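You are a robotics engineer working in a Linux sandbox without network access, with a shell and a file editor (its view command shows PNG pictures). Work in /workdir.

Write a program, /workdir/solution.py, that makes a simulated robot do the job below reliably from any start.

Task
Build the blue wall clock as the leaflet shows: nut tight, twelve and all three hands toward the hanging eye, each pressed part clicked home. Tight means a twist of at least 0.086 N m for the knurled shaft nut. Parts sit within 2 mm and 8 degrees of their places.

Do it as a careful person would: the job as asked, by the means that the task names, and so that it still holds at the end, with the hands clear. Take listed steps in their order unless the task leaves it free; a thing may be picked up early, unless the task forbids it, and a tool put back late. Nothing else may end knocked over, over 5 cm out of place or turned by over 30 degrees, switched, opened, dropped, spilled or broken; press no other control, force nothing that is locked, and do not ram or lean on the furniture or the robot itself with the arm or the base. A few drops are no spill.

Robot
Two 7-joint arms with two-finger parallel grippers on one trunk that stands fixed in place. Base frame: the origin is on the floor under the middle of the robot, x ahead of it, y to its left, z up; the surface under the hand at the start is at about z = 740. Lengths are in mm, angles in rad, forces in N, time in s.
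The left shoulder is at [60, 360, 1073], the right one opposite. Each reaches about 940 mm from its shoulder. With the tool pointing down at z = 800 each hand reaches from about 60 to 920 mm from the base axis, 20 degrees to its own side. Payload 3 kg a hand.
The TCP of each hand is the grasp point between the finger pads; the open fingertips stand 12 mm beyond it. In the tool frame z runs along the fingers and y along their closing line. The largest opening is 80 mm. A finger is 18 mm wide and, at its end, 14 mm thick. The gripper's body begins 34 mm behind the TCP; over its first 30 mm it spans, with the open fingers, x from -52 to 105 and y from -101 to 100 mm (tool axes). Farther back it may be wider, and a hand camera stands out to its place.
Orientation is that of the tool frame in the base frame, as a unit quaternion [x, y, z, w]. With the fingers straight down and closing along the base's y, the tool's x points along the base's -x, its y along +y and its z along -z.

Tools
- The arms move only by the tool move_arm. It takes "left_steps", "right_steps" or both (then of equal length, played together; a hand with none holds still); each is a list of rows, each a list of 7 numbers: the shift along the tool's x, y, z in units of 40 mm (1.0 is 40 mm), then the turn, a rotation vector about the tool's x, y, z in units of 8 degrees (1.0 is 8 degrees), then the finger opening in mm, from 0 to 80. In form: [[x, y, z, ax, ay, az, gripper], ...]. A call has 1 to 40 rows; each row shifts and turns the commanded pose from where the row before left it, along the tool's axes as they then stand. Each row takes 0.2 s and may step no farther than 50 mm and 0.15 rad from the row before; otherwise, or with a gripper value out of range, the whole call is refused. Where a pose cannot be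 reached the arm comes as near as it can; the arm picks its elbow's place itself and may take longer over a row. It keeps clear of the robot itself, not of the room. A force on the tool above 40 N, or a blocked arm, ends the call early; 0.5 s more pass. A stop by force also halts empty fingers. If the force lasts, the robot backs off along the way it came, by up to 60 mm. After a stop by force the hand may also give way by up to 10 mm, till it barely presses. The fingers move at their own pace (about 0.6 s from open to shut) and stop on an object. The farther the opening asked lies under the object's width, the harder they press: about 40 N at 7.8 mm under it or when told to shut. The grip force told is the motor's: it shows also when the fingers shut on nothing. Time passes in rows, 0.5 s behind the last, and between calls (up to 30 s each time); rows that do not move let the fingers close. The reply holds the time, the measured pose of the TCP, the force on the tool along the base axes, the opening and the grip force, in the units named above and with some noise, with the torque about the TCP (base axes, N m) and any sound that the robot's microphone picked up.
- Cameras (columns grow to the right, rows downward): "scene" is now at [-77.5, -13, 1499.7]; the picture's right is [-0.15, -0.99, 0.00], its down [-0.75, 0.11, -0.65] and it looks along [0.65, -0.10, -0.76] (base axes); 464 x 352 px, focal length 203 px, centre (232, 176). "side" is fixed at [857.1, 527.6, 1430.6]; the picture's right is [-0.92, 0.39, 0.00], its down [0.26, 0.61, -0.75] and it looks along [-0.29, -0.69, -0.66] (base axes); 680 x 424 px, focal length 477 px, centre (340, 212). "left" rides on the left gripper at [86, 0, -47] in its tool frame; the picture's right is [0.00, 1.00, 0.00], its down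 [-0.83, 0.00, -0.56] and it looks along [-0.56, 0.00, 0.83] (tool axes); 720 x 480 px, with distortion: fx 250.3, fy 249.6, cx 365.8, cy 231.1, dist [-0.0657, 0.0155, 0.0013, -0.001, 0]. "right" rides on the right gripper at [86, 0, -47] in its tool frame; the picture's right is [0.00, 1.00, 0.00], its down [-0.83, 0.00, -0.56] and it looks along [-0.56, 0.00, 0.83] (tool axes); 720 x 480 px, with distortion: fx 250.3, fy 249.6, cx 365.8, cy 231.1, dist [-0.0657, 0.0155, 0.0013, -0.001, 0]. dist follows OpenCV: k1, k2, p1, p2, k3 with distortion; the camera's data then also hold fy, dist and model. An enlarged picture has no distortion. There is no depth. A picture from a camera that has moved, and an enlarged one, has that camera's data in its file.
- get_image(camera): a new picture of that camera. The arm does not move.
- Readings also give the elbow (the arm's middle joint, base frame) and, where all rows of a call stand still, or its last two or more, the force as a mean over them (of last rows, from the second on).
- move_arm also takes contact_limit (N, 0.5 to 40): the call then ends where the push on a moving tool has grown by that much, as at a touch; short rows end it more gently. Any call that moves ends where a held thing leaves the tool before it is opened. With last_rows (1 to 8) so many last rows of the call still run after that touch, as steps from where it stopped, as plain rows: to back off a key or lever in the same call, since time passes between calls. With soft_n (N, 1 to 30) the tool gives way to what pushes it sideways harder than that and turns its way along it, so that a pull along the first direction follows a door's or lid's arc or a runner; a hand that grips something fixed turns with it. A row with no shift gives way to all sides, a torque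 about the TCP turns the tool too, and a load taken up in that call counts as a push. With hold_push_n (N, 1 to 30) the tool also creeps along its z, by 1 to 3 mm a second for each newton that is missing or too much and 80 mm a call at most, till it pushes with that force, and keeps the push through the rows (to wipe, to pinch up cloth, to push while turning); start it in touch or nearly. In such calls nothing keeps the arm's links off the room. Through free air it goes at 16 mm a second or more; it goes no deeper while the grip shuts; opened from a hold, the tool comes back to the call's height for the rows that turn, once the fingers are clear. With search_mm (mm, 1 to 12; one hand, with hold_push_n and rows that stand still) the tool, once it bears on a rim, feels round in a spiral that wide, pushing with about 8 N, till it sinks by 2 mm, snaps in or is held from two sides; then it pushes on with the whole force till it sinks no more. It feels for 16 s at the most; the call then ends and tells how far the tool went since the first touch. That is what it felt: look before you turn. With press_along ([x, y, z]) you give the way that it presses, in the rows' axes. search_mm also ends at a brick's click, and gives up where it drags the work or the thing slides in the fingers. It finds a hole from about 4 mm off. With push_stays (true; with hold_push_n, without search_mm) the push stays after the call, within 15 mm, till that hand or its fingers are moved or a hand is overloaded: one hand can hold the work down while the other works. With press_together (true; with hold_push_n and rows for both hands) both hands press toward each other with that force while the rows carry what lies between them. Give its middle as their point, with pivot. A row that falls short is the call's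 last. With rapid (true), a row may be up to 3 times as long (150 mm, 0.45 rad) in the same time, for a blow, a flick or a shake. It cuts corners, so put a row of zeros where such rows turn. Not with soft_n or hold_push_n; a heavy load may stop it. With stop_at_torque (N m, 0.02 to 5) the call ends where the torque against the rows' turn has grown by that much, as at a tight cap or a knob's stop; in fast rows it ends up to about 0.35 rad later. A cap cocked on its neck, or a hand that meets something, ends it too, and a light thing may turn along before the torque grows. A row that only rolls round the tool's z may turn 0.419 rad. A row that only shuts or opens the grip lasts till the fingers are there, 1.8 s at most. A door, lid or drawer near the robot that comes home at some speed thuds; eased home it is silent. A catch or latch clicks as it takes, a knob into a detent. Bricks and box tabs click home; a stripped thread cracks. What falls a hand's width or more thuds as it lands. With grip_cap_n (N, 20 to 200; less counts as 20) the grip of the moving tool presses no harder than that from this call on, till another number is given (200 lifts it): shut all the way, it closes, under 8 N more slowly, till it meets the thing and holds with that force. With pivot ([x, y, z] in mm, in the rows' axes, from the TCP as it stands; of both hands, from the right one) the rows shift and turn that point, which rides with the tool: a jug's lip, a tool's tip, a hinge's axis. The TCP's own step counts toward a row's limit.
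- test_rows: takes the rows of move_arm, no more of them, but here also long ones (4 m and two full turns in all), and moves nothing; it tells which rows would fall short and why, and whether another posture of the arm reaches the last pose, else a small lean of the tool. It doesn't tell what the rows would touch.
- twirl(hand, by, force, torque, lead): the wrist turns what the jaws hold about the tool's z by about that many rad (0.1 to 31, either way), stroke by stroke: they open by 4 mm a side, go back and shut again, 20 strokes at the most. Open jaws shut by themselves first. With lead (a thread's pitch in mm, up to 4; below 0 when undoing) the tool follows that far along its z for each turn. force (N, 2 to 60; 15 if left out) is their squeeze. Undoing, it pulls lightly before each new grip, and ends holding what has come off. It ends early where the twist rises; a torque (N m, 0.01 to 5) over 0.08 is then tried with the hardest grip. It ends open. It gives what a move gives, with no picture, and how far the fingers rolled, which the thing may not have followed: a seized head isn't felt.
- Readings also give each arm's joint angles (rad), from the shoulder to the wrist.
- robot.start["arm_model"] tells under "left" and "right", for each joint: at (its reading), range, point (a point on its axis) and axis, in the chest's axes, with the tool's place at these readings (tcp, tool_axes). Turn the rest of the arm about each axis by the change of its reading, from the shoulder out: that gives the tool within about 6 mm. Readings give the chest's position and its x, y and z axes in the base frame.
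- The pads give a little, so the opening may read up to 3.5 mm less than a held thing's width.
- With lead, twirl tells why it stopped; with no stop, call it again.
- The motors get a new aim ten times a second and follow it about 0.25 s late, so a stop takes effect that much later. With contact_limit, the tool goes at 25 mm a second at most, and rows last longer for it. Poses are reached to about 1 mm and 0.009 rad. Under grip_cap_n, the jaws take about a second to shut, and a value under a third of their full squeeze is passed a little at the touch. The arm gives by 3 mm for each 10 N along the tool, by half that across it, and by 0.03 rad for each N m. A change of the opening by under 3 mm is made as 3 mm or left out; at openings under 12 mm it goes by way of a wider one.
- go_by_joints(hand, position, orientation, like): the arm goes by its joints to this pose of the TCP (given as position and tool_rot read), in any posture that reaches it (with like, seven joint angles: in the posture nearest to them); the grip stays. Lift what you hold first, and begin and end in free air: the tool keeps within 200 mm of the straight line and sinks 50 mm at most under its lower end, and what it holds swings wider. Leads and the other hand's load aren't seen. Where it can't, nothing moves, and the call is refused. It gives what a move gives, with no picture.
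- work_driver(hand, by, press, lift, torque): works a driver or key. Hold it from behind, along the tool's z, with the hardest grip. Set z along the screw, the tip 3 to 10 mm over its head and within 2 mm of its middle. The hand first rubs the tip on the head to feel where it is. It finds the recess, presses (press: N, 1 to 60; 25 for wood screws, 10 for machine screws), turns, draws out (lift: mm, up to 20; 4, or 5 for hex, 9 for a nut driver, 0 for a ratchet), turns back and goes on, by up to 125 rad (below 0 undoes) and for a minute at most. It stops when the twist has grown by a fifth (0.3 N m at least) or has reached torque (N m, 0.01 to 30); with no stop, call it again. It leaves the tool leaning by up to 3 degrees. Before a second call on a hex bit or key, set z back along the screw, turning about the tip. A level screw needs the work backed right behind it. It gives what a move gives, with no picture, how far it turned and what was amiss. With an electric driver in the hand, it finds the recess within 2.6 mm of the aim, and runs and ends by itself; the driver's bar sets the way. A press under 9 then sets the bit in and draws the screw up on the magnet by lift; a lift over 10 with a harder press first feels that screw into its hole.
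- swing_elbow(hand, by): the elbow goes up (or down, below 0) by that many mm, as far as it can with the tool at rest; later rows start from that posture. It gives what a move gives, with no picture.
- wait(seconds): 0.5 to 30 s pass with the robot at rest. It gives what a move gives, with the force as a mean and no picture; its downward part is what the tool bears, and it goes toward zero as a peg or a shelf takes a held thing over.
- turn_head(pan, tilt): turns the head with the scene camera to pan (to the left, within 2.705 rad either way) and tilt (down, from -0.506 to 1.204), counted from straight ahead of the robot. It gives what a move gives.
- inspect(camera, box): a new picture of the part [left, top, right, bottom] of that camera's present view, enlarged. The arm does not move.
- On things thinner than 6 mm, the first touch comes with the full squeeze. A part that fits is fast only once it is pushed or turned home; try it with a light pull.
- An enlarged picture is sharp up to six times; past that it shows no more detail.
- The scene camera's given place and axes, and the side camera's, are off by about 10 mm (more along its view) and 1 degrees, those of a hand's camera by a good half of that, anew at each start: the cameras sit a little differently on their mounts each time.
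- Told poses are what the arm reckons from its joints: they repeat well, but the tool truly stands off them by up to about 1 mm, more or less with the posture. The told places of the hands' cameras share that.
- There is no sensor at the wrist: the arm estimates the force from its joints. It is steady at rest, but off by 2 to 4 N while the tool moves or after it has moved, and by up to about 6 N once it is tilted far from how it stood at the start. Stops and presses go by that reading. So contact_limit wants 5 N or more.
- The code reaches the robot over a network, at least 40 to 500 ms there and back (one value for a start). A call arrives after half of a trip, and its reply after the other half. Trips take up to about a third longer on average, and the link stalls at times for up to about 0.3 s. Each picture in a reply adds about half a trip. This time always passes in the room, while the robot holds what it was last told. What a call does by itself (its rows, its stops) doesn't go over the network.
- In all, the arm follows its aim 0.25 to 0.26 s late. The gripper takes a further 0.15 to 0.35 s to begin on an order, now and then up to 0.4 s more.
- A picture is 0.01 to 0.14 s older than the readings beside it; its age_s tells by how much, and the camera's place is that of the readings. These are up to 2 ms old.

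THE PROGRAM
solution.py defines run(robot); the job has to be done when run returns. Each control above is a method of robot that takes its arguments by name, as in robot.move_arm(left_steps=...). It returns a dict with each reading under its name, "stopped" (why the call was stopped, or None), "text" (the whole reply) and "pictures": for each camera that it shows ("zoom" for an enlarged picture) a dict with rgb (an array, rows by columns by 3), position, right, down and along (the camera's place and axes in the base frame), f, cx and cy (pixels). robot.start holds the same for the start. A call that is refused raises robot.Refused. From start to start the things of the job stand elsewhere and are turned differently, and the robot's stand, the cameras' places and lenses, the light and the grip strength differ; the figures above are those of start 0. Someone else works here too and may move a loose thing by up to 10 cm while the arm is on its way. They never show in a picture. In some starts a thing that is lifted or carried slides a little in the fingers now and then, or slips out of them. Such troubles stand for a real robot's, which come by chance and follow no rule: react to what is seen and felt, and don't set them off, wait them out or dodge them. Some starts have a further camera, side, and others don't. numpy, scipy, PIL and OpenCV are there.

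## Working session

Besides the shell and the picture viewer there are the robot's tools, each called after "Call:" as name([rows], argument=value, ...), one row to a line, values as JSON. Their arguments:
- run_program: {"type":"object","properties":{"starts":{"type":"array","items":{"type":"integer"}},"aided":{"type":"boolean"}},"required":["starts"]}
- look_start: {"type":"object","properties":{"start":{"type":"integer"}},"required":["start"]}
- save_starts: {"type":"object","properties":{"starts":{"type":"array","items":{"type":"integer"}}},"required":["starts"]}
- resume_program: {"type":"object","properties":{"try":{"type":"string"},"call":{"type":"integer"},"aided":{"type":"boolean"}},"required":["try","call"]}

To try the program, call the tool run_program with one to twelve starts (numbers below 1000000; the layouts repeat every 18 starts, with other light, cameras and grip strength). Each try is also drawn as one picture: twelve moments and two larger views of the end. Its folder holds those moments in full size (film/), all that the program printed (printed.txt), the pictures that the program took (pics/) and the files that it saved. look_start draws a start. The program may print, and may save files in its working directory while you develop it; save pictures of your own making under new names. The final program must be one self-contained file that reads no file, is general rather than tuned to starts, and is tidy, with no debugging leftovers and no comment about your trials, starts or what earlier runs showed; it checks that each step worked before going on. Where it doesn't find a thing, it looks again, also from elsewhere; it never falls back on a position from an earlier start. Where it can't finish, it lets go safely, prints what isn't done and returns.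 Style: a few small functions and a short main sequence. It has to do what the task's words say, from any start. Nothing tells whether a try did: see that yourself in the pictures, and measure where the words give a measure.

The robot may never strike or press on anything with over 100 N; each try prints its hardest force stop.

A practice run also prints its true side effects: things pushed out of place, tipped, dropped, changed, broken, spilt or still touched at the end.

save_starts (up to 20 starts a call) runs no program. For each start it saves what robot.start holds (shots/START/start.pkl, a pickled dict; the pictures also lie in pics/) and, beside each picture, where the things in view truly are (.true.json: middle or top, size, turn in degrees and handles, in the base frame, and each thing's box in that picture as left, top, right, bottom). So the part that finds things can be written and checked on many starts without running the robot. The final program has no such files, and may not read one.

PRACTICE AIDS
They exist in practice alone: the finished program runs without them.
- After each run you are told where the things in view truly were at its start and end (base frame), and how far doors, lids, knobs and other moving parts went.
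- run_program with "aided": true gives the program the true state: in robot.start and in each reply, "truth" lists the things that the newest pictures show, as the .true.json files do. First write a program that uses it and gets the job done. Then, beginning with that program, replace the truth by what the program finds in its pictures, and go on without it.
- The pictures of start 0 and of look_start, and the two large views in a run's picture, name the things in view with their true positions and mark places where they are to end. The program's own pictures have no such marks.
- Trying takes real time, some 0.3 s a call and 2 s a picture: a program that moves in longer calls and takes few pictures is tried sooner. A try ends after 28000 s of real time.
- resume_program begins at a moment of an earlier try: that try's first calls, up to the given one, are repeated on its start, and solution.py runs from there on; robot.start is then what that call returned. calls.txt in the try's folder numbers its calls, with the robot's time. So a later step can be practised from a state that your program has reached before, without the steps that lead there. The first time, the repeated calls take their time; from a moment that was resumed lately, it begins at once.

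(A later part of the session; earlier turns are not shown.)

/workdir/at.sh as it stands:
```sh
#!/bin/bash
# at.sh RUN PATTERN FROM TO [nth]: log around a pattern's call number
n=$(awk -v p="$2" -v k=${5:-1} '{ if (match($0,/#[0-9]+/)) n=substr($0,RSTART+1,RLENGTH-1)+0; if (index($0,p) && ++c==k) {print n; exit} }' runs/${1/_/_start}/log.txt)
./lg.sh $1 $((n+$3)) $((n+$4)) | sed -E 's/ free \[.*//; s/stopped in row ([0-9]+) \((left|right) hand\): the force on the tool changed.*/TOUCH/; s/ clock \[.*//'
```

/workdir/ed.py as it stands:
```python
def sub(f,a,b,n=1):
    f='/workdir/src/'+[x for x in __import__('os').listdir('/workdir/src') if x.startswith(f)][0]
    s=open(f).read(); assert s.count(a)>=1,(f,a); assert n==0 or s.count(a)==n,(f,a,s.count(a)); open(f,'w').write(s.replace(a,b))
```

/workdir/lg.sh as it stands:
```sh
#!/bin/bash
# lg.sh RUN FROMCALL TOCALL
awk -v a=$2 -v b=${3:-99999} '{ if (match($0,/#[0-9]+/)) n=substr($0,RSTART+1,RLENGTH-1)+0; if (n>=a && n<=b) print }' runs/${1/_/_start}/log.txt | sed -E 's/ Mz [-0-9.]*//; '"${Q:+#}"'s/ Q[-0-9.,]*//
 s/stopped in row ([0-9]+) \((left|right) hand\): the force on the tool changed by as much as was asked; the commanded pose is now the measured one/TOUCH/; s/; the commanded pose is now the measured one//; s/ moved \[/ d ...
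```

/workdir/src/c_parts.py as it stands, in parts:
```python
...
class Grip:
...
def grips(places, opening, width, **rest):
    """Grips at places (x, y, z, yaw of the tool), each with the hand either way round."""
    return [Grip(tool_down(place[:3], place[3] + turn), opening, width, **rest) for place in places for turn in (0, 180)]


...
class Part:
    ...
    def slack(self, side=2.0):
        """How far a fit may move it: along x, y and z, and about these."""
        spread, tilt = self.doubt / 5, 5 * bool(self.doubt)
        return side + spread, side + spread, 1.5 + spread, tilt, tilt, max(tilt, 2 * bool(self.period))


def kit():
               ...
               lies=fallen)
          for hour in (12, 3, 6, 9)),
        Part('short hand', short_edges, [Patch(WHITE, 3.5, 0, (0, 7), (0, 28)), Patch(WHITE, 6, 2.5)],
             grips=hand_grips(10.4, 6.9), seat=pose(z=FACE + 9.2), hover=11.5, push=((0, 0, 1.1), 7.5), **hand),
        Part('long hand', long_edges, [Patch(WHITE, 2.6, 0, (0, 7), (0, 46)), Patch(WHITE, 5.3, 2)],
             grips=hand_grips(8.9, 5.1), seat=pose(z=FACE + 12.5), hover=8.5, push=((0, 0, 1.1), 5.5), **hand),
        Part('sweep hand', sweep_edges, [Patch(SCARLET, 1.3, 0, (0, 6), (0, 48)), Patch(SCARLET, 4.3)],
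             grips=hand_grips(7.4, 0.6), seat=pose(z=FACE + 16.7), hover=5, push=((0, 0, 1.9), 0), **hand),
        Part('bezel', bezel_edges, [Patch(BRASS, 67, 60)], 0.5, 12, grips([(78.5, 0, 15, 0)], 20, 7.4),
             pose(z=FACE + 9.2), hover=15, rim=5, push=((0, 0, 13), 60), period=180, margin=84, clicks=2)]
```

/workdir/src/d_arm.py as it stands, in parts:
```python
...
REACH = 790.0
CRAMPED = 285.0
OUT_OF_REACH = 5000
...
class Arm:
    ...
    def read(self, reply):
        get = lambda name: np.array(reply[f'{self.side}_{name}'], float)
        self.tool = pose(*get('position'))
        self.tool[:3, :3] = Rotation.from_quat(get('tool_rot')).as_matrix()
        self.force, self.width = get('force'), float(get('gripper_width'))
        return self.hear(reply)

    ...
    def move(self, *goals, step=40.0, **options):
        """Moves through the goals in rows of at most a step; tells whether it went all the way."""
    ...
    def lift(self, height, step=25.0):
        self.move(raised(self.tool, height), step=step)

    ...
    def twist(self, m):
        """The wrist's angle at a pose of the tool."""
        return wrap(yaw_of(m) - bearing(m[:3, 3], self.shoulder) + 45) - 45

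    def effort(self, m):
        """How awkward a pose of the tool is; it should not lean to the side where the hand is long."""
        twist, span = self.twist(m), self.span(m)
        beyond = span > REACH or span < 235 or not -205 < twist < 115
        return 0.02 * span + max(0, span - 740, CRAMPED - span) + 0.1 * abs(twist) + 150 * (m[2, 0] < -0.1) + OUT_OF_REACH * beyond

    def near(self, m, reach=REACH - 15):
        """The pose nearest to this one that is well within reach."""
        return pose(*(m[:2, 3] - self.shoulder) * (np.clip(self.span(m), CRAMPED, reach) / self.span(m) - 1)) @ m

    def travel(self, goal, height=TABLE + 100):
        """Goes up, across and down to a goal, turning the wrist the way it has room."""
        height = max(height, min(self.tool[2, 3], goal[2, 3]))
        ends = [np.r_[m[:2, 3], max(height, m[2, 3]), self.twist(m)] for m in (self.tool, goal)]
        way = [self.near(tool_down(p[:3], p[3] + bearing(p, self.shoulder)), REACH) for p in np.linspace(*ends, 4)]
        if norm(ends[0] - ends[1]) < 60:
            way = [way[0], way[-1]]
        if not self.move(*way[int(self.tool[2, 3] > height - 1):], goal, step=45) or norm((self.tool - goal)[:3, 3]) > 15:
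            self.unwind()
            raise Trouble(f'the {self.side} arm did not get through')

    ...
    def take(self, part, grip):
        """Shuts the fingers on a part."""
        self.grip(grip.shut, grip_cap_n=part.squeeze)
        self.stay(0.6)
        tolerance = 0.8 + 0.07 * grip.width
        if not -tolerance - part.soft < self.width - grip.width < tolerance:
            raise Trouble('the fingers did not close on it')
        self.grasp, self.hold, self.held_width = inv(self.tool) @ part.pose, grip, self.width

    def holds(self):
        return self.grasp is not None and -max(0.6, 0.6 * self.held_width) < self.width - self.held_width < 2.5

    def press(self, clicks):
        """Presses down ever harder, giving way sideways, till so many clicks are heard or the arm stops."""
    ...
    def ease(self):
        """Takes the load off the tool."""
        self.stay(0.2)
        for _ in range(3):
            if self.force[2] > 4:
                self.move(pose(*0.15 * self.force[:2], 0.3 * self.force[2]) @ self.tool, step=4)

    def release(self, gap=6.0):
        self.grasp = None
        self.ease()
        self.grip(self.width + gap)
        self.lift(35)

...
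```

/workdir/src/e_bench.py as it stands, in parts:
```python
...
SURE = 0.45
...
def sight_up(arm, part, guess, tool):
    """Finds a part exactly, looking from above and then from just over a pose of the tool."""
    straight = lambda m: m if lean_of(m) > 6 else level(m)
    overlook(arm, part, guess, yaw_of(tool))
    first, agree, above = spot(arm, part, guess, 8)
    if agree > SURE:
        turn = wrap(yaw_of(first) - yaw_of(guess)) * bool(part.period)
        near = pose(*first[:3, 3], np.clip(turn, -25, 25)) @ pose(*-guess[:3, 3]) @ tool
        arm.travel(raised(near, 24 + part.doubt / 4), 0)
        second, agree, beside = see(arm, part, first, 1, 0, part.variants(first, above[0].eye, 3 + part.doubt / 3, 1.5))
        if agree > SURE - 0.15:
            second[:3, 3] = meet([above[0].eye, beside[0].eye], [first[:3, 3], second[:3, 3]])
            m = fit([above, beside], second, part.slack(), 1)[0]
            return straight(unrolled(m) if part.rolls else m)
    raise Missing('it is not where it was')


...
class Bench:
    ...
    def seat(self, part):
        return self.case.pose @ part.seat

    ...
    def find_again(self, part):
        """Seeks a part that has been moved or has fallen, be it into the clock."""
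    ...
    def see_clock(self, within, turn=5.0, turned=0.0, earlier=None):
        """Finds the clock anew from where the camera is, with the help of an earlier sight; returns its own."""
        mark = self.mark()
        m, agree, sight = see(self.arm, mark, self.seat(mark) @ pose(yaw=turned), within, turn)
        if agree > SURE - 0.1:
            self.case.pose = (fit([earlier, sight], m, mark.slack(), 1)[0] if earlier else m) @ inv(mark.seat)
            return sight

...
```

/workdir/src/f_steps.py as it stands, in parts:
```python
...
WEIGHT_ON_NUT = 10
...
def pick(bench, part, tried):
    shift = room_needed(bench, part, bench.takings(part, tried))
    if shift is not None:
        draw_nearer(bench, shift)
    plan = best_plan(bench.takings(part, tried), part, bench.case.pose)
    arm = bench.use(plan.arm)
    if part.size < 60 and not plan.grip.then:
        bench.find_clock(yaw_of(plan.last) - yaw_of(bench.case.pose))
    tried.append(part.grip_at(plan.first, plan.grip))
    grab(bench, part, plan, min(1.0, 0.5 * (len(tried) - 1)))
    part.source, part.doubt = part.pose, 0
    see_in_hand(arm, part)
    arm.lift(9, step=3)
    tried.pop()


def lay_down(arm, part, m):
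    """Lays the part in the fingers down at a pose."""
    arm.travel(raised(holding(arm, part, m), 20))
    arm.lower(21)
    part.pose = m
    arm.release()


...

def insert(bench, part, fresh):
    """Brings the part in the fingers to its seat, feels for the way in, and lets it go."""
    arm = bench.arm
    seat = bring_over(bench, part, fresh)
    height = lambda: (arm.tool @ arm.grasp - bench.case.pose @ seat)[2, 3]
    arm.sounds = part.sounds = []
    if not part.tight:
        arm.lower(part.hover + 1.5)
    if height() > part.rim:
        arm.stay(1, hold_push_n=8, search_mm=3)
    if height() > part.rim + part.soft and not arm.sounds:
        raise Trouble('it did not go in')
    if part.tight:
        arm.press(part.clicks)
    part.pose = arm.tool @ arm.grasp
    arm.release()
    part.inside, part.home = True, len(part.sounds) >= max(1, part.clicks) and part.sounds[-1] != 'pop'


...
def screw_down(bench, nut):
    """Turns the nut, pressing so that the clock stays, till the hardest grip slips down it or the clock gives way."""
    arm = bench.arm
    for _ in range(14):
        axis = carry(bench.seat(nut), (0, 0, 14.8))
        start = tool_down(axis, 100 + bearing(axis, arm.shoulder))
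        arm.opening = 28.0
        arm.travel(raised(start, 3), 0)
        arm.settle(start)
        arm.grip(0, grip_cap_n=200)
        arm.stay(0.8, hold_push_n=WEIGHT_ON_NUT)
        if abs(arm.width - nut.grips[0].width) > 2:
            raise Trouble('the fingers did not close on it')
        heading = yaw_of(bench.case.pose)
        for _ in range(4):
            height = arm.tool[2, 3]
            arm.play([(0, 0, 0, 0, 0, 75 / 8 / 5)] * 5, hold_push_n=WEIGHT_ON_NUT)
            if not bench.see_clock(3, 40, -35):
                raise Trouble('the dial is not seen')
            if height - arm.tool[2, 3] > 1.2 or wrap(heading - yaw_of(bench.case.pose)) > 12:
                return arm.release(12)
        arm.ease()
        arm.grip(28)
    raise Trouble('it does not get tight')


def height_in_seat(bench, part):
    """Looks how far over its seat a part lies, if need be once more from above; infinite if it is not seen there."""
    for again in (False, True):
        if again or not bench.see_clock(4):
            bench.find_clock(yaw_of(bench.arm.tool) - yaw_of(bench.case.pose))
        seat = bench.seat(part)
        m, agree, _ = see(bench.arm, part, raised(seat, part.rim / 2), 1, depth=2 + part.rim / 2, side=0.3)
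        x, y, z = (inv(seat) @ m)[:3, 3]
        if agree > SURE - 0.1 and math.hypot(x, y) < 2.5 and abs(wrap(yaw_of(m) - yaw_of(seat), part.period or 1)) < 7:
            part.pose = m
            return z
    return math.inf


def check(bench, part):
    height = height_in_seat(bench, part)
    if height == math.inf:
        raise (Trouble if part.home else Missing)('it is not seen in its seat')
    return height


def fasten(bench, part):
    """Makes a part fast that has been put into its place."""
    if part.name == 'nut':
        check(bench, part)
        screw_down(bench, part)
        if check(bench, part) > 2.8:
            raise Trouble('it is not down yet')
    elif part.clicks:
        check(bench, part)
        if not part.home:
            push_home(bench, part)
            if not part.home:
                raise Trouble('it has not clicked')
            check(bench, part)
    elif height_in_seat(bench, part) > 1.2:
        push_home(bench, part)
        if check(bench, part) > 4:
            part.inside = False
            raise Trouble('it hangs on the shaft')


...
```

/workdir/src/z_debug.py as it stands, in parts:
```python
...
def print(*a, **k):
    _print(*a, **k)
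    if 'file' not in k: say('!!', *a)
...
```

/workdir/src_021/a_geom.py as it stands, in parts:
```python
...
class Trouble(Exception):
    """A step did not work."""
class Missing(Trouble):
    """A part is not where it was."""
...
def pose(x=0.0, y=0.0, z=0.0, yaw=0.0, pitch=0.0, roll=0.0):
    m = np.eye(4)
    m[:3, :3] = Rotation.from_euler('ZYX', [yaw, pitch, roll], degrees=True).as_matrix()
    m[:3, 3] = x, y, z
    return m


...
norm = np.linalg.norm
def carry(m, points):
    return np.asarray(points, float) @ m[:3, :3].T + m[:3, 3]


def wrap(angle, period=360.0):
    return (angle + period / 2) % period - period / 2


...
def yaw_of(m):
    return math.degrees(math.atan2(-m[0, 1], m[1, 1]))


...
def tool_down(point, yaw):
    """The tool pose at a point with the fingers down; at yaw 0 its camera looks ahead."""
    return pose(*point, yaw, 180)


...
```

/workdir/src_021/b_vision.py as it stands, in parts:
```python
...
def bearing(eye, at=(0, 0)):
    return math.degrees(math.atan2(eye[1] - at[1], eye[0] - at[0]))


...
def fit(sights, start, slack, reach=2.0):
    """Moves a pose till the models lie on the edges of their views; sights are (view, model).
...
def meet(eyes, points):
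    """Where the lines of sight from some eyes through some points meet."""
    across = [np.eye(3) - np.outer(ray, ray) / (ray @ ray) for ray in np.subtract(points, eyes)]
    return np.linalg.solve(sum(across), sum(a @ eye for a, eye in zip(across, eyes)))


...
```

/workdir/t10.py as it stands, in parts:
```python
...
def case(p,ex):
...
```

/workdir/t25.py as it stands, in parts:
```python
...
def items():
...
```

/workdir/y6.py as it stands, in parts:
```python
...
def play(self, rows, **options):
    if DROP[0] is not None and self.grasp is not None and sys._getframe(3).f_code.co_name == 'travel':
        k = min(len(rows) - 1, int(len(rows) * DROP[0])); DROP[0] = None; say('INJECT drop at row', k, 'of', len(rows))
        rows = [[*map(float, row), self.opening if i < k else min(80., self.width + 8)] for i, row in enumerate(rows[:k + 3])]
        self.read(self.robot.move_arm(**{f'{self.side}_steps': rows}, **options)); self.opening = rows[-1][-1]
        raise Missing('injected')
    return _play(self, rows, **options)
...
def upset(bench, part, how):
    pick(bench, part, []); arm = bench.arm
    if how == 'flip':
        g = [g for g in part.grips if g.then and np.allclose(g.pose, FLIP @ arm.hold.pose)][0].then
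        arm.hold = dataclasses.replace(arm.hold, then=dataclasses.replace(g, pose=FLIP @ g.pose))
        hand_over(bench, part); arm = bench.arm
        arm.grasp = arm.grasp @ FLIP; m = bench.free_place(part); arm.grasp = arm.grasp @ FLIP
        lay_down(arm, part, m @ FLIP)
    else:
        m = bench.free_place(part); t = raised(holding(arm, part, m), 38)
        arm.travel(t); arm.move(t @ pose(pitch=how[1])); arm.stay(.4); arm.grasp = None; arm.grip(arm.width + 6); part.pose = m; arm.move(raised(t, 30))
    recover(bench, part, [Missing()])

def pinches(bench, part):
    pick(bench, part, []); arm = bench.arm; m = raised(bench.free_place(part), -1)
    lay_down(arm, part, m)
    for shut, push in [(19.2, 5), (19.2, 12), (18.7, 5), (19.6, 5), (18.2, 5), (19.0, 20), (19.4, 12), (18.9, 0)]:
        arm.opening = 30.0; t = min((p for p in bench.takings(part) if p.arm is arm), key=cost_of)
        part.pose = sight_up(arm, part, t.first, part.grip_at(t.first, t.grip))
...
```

```bash
cd /workdir && python3 - <<'E'
import re,glob,collections
S=collections.defaultdict(list)
for f in sorted(glob.glob('runs/022_start*/log.txt')+glob.glob('runs/020_start1*/log.txt')):
    L=open(f).read().split('\n')
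    for i,l in enumerate(L):
        m=re.match(r'see#\d+ (height_in_seat|check) ([a-z]+).*\] q([0-9.]+) moved',l)
        if m:
            z=re.search(r'check z (\S+)',L[i+1])
            S[m[2],f[5:8]].append((float(m[3]),z[1] if z else '-',f[14:17]))
for k,v in sorted(S.items()):
    v.sort(); print(k,len(v),' '.join(f'{q}/{z}@{r}' for q,z,r in v[:9]), '... med',v[len(v)//2][0])
E
```

```text
('battery', '020') 20 0.43/11.34@123 0.46/9.08@109 0.5/1.10@113 0.53/-0.10@121 0.54/-1.19@108 0.54/2.57@110 0.55/-0.10@122 0.55/-0.19@114 0.56/0.87@116 ... med 0.6
('battery', '022') 20 0.49/1.73@8/l 0.52/2.34@9/l 0.52/7.11@9/l 0.53/1.84@128 0.54/-0.09@126 0.59/7.96@143 0.6/0.14@7/l 0.61/1.20@139 0.63/7.10@4/l ... med 0.64
('bezel', '020') 17 0.23/-@123 0.27/-@123 0.45/0.49@116 0.46/-1.55@113 0.56/0.36@123 0.56/0.67@123 0.56/2.87@122 0.59/0.25@125 0.61/0.25@122 ... med 0.61
('bezel', '022') 28 0.23/-@127 0.24/-@141 0.25/-@141 0.26/-@141 0.26/-@141 0.27/-@141 0.27/-@141 0.27/inf@141 0.28/inf@141 ... med 0.3
('brass', '020') 11 0.24/-@108 0.31/-@108 0.6/0.47@122 0.62/-1.11@125 0.62/-1.34@109 0.67/-1.16@113 0.67/-1.77@121 0.76/-0.59@123 0.76/-0.68@114 ... med 0.67
('brass', '022') 9 0.62/-1.02@127 0.62/-1.04@4/l 0.64/-1.57@8/l 0.67/-1.65@139 0.71/-1.90@128 0.74/-1.60@141 0.79/-1.94@126 0.81/-1.86@7/l 0.83/-0.63@143 ... med 0.71
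('dial', '020') 10 0.92/0.09@109 0.94/0.08@110 0.95/-0.34@125 0.96/-0.30@113 0.96/0.21@108 0.96/0.22@121 0.97/0.08@116 0.97/0.13@114 0.98/-0.05@123 ... med 0.96
('dial', '022') 9 0.94/0.01@128 0.96/-0.08@4/l 0.96/-0.20@139 0.97/-0.29@143 0.97/0.15@141 0.97/0.21@126 0.98/-0.23@7/l 0.99/0.04@8/l 0.99/0.13@127 ... med 0.97
('long', '020') 7 0.46/-1.04@123 0.81/-0.30@122 0.82/0.84@114 0.86/-1.18@113 0.89/0.39@116 0.91/-0.38@125 0.91/-0.69@110 ... med 0.86
('long', '022') 6 0.82/-0.87@128 0.85/0.67@141 0.88/0.44@143 0.89/0.26@139 0.91/-0.47@127 0.92/-0.01@126 ... med 0.89
('movement', '020') 20 0.76/0.15@113 0.76/1.84@123 0.8/1.41@122 0.8/1.58@109 0.8/2.30@114 0.81/-0.17@123 0.81/-0.34@125 0.81/0.13@121 0.81/0.33@114 ... med 0.82
('movement', '022') 22 0.74/0.12@4/l 0.78/1.87@127 0.79/0.13@127 0.8/0.18@141 0.8/1.55@9/l 0.81/-0.15@126 0.81/1.42@126 0.81/1.47@7/l 0.81/2.01@141 ... med 0.85
('nut', '020') 18 0.81/1.20@110 0.83/0.89@113 0.83/1.24@123 0.83/1.41@114 0.83/1.62@122 0.86/1.38@116 0.89/4.03@121 0.89/5.42@116 0.89/5.55@122 ... med 0.89
('nut', '022') 30 0.31/-@7/l 0.36/-2.19@7/l 0.39/-2.54@7/l 0.42/-2.52@7/l 0.44/-2.30@7/l 0.44/-2.54@7/l 0.47/-2.36@7/l 0.64/-1.56@7/l 0.81/1.62@128 ... med 0.89
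('rubber', '020') 10 0.64/1.00@114 0.67/0.40@122 0.67/0.81@109 0.69/0.13@125 0.69/0.56@123 0.69/0.77@108 0.69/1.04@113 0.71/0.78@121 0.74/-0.25@116 ... med 0.69
('rubber', '022') 13 0.05/inf@9/l 0.07/-@9/l 0.07/inf@9/l 0.1/-@9/l 0.67/0.22@8/l 0.67/0.38@127 0.69/0.50@141 0.71/0.20@139 0.71/0.55@128 ... med 0.69
('short', '020') 12 0.44/3.44@113 0.56/-0.57@123 0.58/1.08@116 0.71/0.86@110 0.71/2.55@109 0.71/2.77@109 0.76/1.34@109 0.77/0.96@122 0.77/0.96@125 ... med 0.76
('short', '022') 6 0.55/-1.03@141 0.65/0.79@126 0.66/-0.53@128 0.71/0.67@143 0.82/0.70@127 0.87/0.62@139 ... med 0.71
('stud', '020') 102 0.12/-@113 0.12/-@114 0.15/-@116 0.17/-@109 0.17/-@109 0.17/-@113 0.17/-@113 0.17/-@114 0.17/-@121 ... med 0.95
('stud', '022') 84 0.09/-@141 0.09/-@143 0.1/-@127 0.11/-@126 0.11/-@126 0.12/-@126 0.12/-@143 0.13/-@143 0.13/-@8/l ... med 0.89
('sweep', '020') 7 0.91/0.49@114 0.92/-0.27@113 0.92/-1.49@125 0.92/0.32@123 0.94/-0.99@116 0.94/-1.59@122 0.98/-1.25@110 ... med 0.92
('sweep', '022') 6 0.91/-0.26@143 0.92/-1.32@127 0.92/0.17@141 0.94/-0.38@126 0.94/-1.16@139 0.97/-1.50@128 ... med 0.94
```

```bash
cd /workdir && grep -c "not clicked" runs/022_start*/printed.txt; grep -h "not clicked" runs/022_start*/printed.txt runs/020_start*/printed.txt| sort | uniq -c; W=150 ./at.sh 022_139 "has not clicked" -32 30
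```

```text
runs/022_start126/printed.txt:0
runs/022_start127/printed.txt:1
runs/022_start128/printed.txt:1
runs/022_start139/printed.txt:1
runs/022_start141/printed.txt:1
runs/022_start143/printed.txt:1
runs/022_start3/printed.txt:0
runs/022_start4/printed.txt:0
runs/022_start5/printed.txt:0
runs/022_start7/printed.txt:0
runs/022_start8/printed.txt:0
runs/022_start9/printed.txt:0
      2 bezel: it has not clicked
      5 short hand: it has not clicked
      4 stud at 12: it has not clicked
      3 stud at 3: it has not clicked
      1 stud at 6: it has not clicked
      2 stud at 9: it has not clicked
  #423 l [583.2 3.3 773.9 | -30.3] w22.0/22 g0 F 1.6 -0.4 2.2 contact=8
  #424 l [583.3 3.4 774.0 | -30.3] w9.1/0 g42 F 1.7 -0.5 2.3 grip_ca=200.0
  #425 l [583.2 3.4 774.0 | -30.3] w9.1/0 g42 F 1.7 -0.5 2.1
   grabbed [586.97 1.06 764.48 | -120.0] cost 57 left
hand#426 stud at 3 [4.43 -0.01 -9.29 | -89.7] q0.69 was [4.43 -0.12 -9.52 | -89.7]
  #427 l [583.4 3.4 782.3 | -30.3] w9.1/0 g42 F 1.7 -0.1 -0.7
==== #427 insert stud at 3
  #428 l [724.1 73.8 806.3 | -97.4] w9.1/0 g42 F 1.2 -1.0 1.2
see#429 see_clock dial [731.11 119.21 766.39 | -97.6] q0.91 d[0.43 -0.16 0.27 | -0.0]
hand#430 stud at 3 [4.43 -0.02 -9.3 | -89.7] q0.85 was [4.43 -0.01 -9.29 | -89.7]
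  #431 l [725.1 72.2 787.3 | -98.3] w9.1/0 g42 F 1.0 -0.1 0.6
  #432 l [725.4 73.9 785.4 | -98.2] w9.1/0 g42 F 0.6 -0.7 -0.1
  #433 l [725.4 73.7 786.7 | -98.3] w9.1/0 g42 F 1.0 0.0 -0.5
   off after settle [-0.2 -0.51 8.18 | -0.4]
  #434 l [725.5 72.6 779.4 | -98.3] w9.1/0 g42 F 1.9 0.1 2.4 contact=6 | TOUCH
   off after lower [-0.45 0.57 0.88 | -0.4]
  #435 l [725.5 72.6 779.4 | -98.3] w9.1/0 g42 F 1.8 0.1 2.3
  #436 l [725.5 72.6 779.4 | -98.3] w14.8/15 g0 F 2.0 0.0 1.7
  #437 l [725.5 72.8 814.5 | -98.3] w14.8/15 g0 F 1.9 -0.2 0.8
==== #437 fasten stud at 3
==== #437 height_in_seat stud at 3
see#438 see_clock dial [731.43 119.28 766.26 | -97.6] q0.87 d[0.15 0.22 -0.1 | 0.1]
see#439 height_in_seat stud at 3 [724.97 68.47 770.21 | 172.4] q0.94 d[-0.27 0.16 -0.55 | -0.0]
   check z 1.10
==== #439 push_home stud at 3
  #440 l [727.1 76.6 880.0 | -97.4] w0.0/0 g32 F 1.7 -0.5 1.1
see#441 see_clock dial [731.37 119.44 766.15 | -97.6] q0.91 d[-0.16 -0.08 -0.11 | 0.0]
  #442 l [724.5 73.9 808.7 | -97.4] w0.0/0 g32 F 0.7 -0.4 1.3
  #443 l [725.1 72.9 798.7 | -97.4] w0.0/0 g32 F 2.4 -0.9 1.4
  #444 l [725.5 72.7 797.7 | -97.4] w0.0/0 g32 F 2.1 -1.2 1.9
  #445 l [725.4 73.0 796.4 | -97.4] w0.0/0 g32 F 1.9 -1.2 1.3
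  #446 l [725.8 73.0 785.0 | -97.4] w0.0/0 g32 F 1.6 -0.6 2.4 contact=6 | TOUCH
   tips after lower [-0.55 -4.27 4.0 | 90.2]
  #447 l [725.6 73.5 784.9 | -97.4] w0.0/0 g32 F 2.2 -0.6 4.6
  #448 l [726.1 73.2 784.7 | -97.4] w0.0/0 g32 F 1.0 -1.2 9.6
  #449 l [726.2 73.1 784.6 | -97.4] w0.0/0 g33 F -1.6 1.1 13.2
  #450 l [726.0 72.6 783.2 | -97.5] w0.0/0 g32 F -0.9 0.0 15.1  | heard: snap, pop
   tips after press [-0.86 -3.86 2.2 | 90.0]
  #451 l [726.0 72.6 783.2 | -97.4] w0.0/0 g32 F -0.3 0.3 15.1
  #452 l [725.7 72.5 783.5 | -97.4] w0.0/0 g32 F 2.4 -1.7 6.1
  #453 l [725.2 72.8 783.8 | -97.5] w0.0/0 g32 F 1.7 -1.8 4.6
  #454 l [725.2 72.7 783.8 | -97.4] w0.0/0 g32 F 1.4 -1.4 3.3
  #455 l [725.5 73.4 818.0 | -97.4] w0.0/0 g32 F 1.4 -0.3 0.8
!! stud at 3: it has not clicked
==== #455 recover stud at 3
  #456 l [725.6 73.4 817.8 | -97.4] w0.0/0 g32 F 1.5 -0.3 1.3 seconds=0.6
  #457 l [725.6 73.4 817.9 | -97.4] w0.0/0 g32 F 1.5 -0.3 1.3
  #458 l [725.6 73.4 817.9 | -97.4] w6.1/6 g0 F 1.5 -0.2 1.3
  #459 l [725.3 73.1 853.6 | -97.4] w6.1/6 g0 F 1.6 -0.1 0.3
   truth [('hour stud', [596.0, 44.0, 761.0], -102.0, 0), ('hour stud', [782.0, 112.0, 767.0], -80.0, 0), ('hour stud', [724.0, 69.0, 767.0], -171.0, 
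==== #459 fasten stud at 3
==== #459 height_in_seat stud at 3
see#460 see_clock dial [731.3 119.61 767.63 | -97.7] q0.88 d[-0.16 -0.09 1.48 | -0.2]
see#461 height_in_seat stud at 3 [724.43 69.29 770.75 | 172.3] q0.94 d[0.05 -0.26 -1.38 | -0.0]
   check z 0.27
==== #461 push_home stud at 3
  #462 l [726.7 77.7 880.6 | -97.9 -0.6 0.1] w0.0/0 g33 F 0.8 -0.4 2.2
see#463 see_clock dial [731.25 119.83 767.47 | -97.7] q0.89 d[-0.2 -0.08 -0.16 | 0.0]
  #464 l [724.4 73.3 810.0 | -97.9] w0.0/0 g33 F 1.8 0.1 1.0
  #465 l [725.2 73.3 801.3 | -98.0] w0.0/0 g32 F 1.1 -0.1 1.2
  #466 l [725.3 73.8 798.2 | -97.9] w0.0/0 g33 F 0.6 -0.2 1.4
  #467 l [725.9 73.2 784.1 | -98.0] w0.0/0 g33 F 1.0 -0.7 3.6 contact=6
   tips after lower [-0.94 -4.14 1.78 | 89.7]
  #468 l [725.7 72.7 783.2 | -98.0] w0.0/0 g32 F 1.4 -2.0 5.9
  #469 l [725.9 72.8 783.1 | -97.9] w0.0/0 g32 F 2.1 -0.9 10.0
  #470 l [725.9 72.8 783.0 | -98.0] w0.0/0 g32 F 0.7 -0.1 13.2
  #471 l [726.0 72.8 782.9 | -98.0] w0.0/0 g32 F -1.2 0.9 16.9
  #472 l [726.2 72.7 782.9 | -98.0] w0.0/0 g33 F -3.0 1.7 20.7
  #473 l [726.2 72.8 783.1 | -98.0] w0.0/0 g32 F -0.8 0.3 23.2
  #474 l [726.2 72.8 783.0 | -97.9 -0.1 0.5] w0.0/0 g32 F -0.7 1.5 27.9
  #475 l [726.3 72.8 783.0 | -98.0 -0.4 0.6] w0.0/0 g32 F -1.3 0.4 30.8
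  #476 l [726.4 72.7 782.9 | -98.0 -0.4 0.7] w0.0/0 g32 F -3.3 1.4 34.9
   tips after press [-1.66 -3.6 0.58 | 89.7 -0.4 0.7]
  #477 l [726.6 72.7 782.9 | -98.0 -0.4 0.7] w0.0/0 g32 F -2.8 1.1 34.6
  #478 l [725.8 72.9 783.2 | -97.9 -0.3 0.5] w0.0/0 g32 F 5.9 -3.3 16.5
  #479 l [725.7 73.0 783.4 | -97.9] w0.0/0 g32 F 6.0 -3.3 9.0
  #480 l [725.1 73.4 783.2 | -97.9] w0.0/0 g32 F 3.3 -1.7 6.7
  #481 l [724.0 74.3 815.8 | -98.0] w0.0/0 g32 F 1.6 -0.3 -0.3
==== #481 height_in_seat stud at 3
see#482 see_clock dial [731.46 119.54 767.16 | -97.7] q0.86 d[0.26 0.24 -0.3 | -0.0]
see#483 height_in_seat stud at 3 [724.52 69.68 770.49 | 172.3] q0.96 d[0.18 -0.71 -1.18 | 0.0]
   check z 0.47
   sounds stud at 3 ['snap', 'pop']
==== #483 build_in stud at 6
  #484 l [774.8 112.6 880.7 | -7.5] w0.0/0 g32 F 0.5 -0.5 1.0
see#485 see_clock dial [730.96 119.39 767.46 | -97.7] q0.89 d[0.21 -0.47 0.3 | -0.0]
==== #485 grab stud at 6
```

```bash
cd /workdir && cp -r src src_022 && python3 - <<'E'
from ed import sub
sub('d_','CRAMPED = 285.0','CRAMPED = 302.0')
sub('d_','''        """The wrist's angle at a pose of the tool."""
        return wrap(yaw_of(m) - bearing(m[:3, 3], self.shoulder) + 45) - 45
''','''        """The wrist's angle at a pose of the tool; the arms are mirror images."""
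        return wrap(self.hand * (yaw_of(m) - bearing(m[:3, 3], self.shoulder)) + 45) - 45

    def pointing_down(self, point, twist):
        return tool_down(point, self.hand * twist + bearing(point, self.shoulder))
''')
sub('d_','''        beyond = span > REACH or span < 235 or not -205 < twist < 115
        return 0.02 * span + max(0, span - 740, CRAMPED - span) + 0.1 * abs(twist) + 150 * (m[2, 0] < -0.1) + OUT_OF_REACH * beyond
''','''        strain = 0.02 * span + max(0, span - 740, 2 * (CRAMPED - span)) + 0.1 * abs(twist) + 150 * (m[2, 0] < -0.1)
        return strain + OUT_OF_REACH * (not (250 < span < REACH and -205 < twist < 115))
''')
sub('d_','''self.near(tool_down(p[:3], p[3] + bearing(p, self.shoulder)), REACH)''','''self.near(self.pointing_down(p[:3], p[3]), REACH)''')
sub('f_','''        axis = carry(bench.seat(nut), (0, 0, 14.8))
        start = tool_down(axis, 100 + bearing(axis, arm.shoulder))
''','''        start = arm.pointing_down(carry(bench.seat(nut), (0, 0, 14.8)), 150 * arm.hand - 50)
''')
sub('f_','''            raise Trouble('the fingers did not close on it')
        heading = yaw_of(bench.case.pose)
''','''            raise Missing('the fingers did not close on it')
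        heading, nut.home = yaw_of(bench.case.pose), True
''')
sub('f_','''            arm.play([(0, 0, 0, 0, 0, 75 / 8 / 5)] * 5, hold_push_n=WEIGHT_ON_NUT)
            if not bench.see_clock(3, 40, -35):
''','''            if not arm.play([(0, 0, 0, 0, 0, 75 / 8 / 5)] * 5, hold_push_n=WEIGHT_ON_NUT):
                raise Trouble('the wrist has stopped')
            if not bench.see_clock(3, 40, -35):
''')
sub('f_','check(bench, part) > 2.8','check(bench, part) > 2.3')
sub('c_p',"12, grips([(78.5, 0, 15, 0)], 20, 7.4),","12, [Grip(tool_down((78.5, 0, 15), 180), 20, 7.4)],")
sub('e_','''            second[:3, 3] = meet([above[0].eye, beside[0].eye], [first[:3, 3], second[:3, 3]])
            m = fit([above, beside], second, part.slack(), 1)[0]
''','''            met = pose(*meet([above[0].eye, beside[0].eye], [first[:3, 3], second[:3, 3]]) - second[:3, 3]) @ second
            m = max((fit([above, beside], start, part.slack(), 1) for start in (met, second)), key=lambda pair: pair[1])[0]
''')
sub('f_','''        if agree > SURE - 0.1 and math.hypot(x, y) < 2.5 and abs(wrap(yaw_of(m) - yaw_of(seat), part.period or 1)) < 7:
''','''        turn = wrap(yaw_of(m) - yaw_of(seat), part.period or 1)
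        if agree > SURE + (-0.1 if part.clicks else 0.1) and math.hypot(x, y) < 2.5 and abs(turn) < 7:
''')
sub('f_',"raise (Trouble if part.home else Missing)('it is not seen in its seat')","raise Missing('it is not seen in its seat')")
sub('f_','''    part.source, part.doubt = part.pose, 0
''','''    part.source, part.doubt, part.home, part.sounds = part.pose, 0, False, []
''')
sub('f_','''    arm = bench.arm
    arm.read(arm.robot.wait(seconds=0.6))
    if arm.holds():
        arm.ease()
        arm.lift(30)
        if len(troubles) % 3 == 0:
            lay_down(arm, part, part.source)
        return
    slipped = arm.grasp is not None
    if slipped:
        part.pose = arm.tool @ arm.grasp
    arm.release()
    if slipped or isinstance(troubles[-1], Missing):
        part.inside = slipped and norm((part.pose - bench.seat(part))[:2, 3]) < 3 and part is not bench.dial
        if not part.inside:
            bench.find_again(part)
''','''    arm, afresh = bench.arm, len(troubles) % 3 == 0
    over_seat = lambda: norm((part.pose - bench.seat(part))[:2, 3]) < 3 and part is not bench.dial
    arm.read(arm.robot.wait(seconds=0.6))
    if arm.holds():
        arm.ease()
        arm.lift(30)
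        if afresh:
            lay_down(arm, part, part.source)
        return
    slipped = arm.grasp is not None
    if slipped:
        part.pose = arm.tool @ arm.grasp
    arm.release()
    if slipped and over_seat():
        part.inside = True
    elif slipped or afresh or isinstance(troubles[-1], Missing):
        bench.find_again(part)
        part.inside = over_seat() and bool(part.home or part.sounds)
''')
sub('f_','''def insert(bench, part, fresh):''','''def turn_to_twelve(bench, part):
    """Turns a hand that is on its shaft after the clock, which gives way a little while the shaft is felt for."""
    arm = bench.arm
    if bench.see_clock(4, 15):
        arm.move(arm.tool @ pose(yaw=wrap(yaw_of(arm.tool @ arm.grasp) - yaw_of(bench.case.pose))))


def insert(bench, part, fresh):''')
sub('f_','''    if part.tight:
        arm.press(part.clicks)
''','''    if part.tight:
        turn_to_twelve(bench, part)
        arm.press(part.clicks)
''')
E
grep -n "def find_again" -A16 src/e_bench.py | head -3; ./mk.sh src/[a-f]_*.py && timeout 550 python3 -u mock2.py 2>&1 | cut -c1-260
```

```text
180:    def find_again(self, part):
181-        """Seeks a part that has been moved or has fallen, be it into the clock."""
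182-        alike = [other for other in self.others(part) if other.size < 60 and other is not self.movement
The clock is built.
0 603s 329 calls span 775 cpu 0 movR92 batR59 rubR81 diaL57 braR88 nutR78 stuR81 stuR47 stuL63 DRAG[-40, 20] diaL53 stuL70 shoR66 lonR58 sweR58 bezR56
The clock is built.
1 559s 314 calls span 729 cpu 0 movL56 batL58 rubL53 diaL41 braL53 nutL52 stuL50 stuR55 stuR54 stuR48 shoR57 lonR56 sweR55 bezR54
The clock is built.
2 577s 313 calls span 745 cpu 0 movL53 batL59 rubL52 diaL57 braL52 nutL50 stuL49 stuL51 stuL51 stuL51 shoL65 lonL66 sweL66 bezL59
The clock is built.
3 565s 314 calls span 775 cpu 0 movL55 batR75 rubR56 diaR42 braR55 nutR53 stuR51 stuR42 stuR51 stuR43 shoR52 lonR52 sweR53 bezR50
The clock is built.
4 555s 314 calls span 775 cpu 0 movR65 batR58 rubR58 diaR45 braR57 nutR54 stuR53 stuR47 stuR53 stuR47 shoR56 lonR55 sweR54 bezR48
The clock is built.
5 565s 315 calls span 775 cpu 0 movL57 batL62 rubL55 diaL42 braL55 nutL53 stuL52 stuL54 stuL51 stuL54 shoL58 lonL59 sweL60 bezR63
The clock is built.
6 568s 315 calls span 775 cpu 0 movL57 batL55 rubL55 diaL47 braL55 nutL54 stuL81 stuL57 stuL49 stuL56 shoL56 lonL58 sweL59 bezR67
The clock is built.
7 570s 316 calls span 756 cpu 0 movL48 batR77 rubR58 diaL46 braL51 nutL49 stuL49 stuL51 stuL48 stuL51 shoL57 lonL58 sweL59 bezR52
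The clock is built.
8 583s 313 calls span 775 cpu 0 movL59 batL46 rubL51 diaL46 braL52 nutL49 stuL49 stuL50 stuL49 stuL51 shoL65 lonL65 sweL66 bezL64
The clock is built.
9 556s 314 calls span 775 cpu 0 movL57 batL61 rubL55 diaL44 braL54 nutL53 stuL66 stuL56 stuL49 stuL56 shoL55 lonL57 sweL58 bezR63
The clock is built.
10 606s 337 calls span 775 cpu 0 DRAG[-40, 30] casL60 movL73 batL63 rubL68 diaL53 braL67 nutL66 DRAG[-40, 10] diaL48 stuL67 stuL57 stuL52 stuL57 shoL59 lonL86 sweR99 bezR55
The clock is built.
11 595s 337 calls span 775 cpu 0 movL67 batL63 rubL69 diaL50 braL69 nutL68 DRAG[-40, 20] diaL46 stuL65 stuL57 stuL52 stuL57 shoL60 lonL90 DRAG[-30, -20] diaL43 sweR76 bezR55
The clock is built.
12 566s 313 calls span 693 cpu 0 movL53 batL97 rubL50 diaL39 braL50 nutL49 stuL46 stuL53 stuL45 stuL53 shoL53 lonL55 sweL56 bezL59
The clock is built.
13 561s 315 calls span 775 cpu 0 movL51 batL62 rubL55 diaL46 braL55 nutL53 stuL70 stuL54 stuL53 stuL59 shoL57 lonL58 sweL59 bezR72
The clock is built.
14 570s 315 calls span 775 cpu 0 movL62 batL73 rubL54 diaL43 braL54 nutL52 stuL50 stuL55 stuL49 stuL55 shoL56 lonL57 sweL58 bezR73
The clock is built.
15 560s 314 calls span 754 cpu 0 movL52 batL57 rubL53 diaL41 braL54 nutL52 stuL52 stuR53 stuR52 stuR46 shoR54 lonR53 sweR52 bezR55
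The clock is built.
16 581s 313 calls span 713 cpu 0 movL60 batL53 rubL49 diaL50 braL49 nutL48 stuL45 stuL49 stuL47 stuL51 shoL61 lonL62 sweL62 bezL54
The clock is built.
17 562s 315 calls span 775 cpu 0 movL62 batL54 rubL55 diaL44 braL55 nutL53 stuL68 stuL55 stuL51 stuL56 shoL58 lonL59 sweL60 bezR58
```

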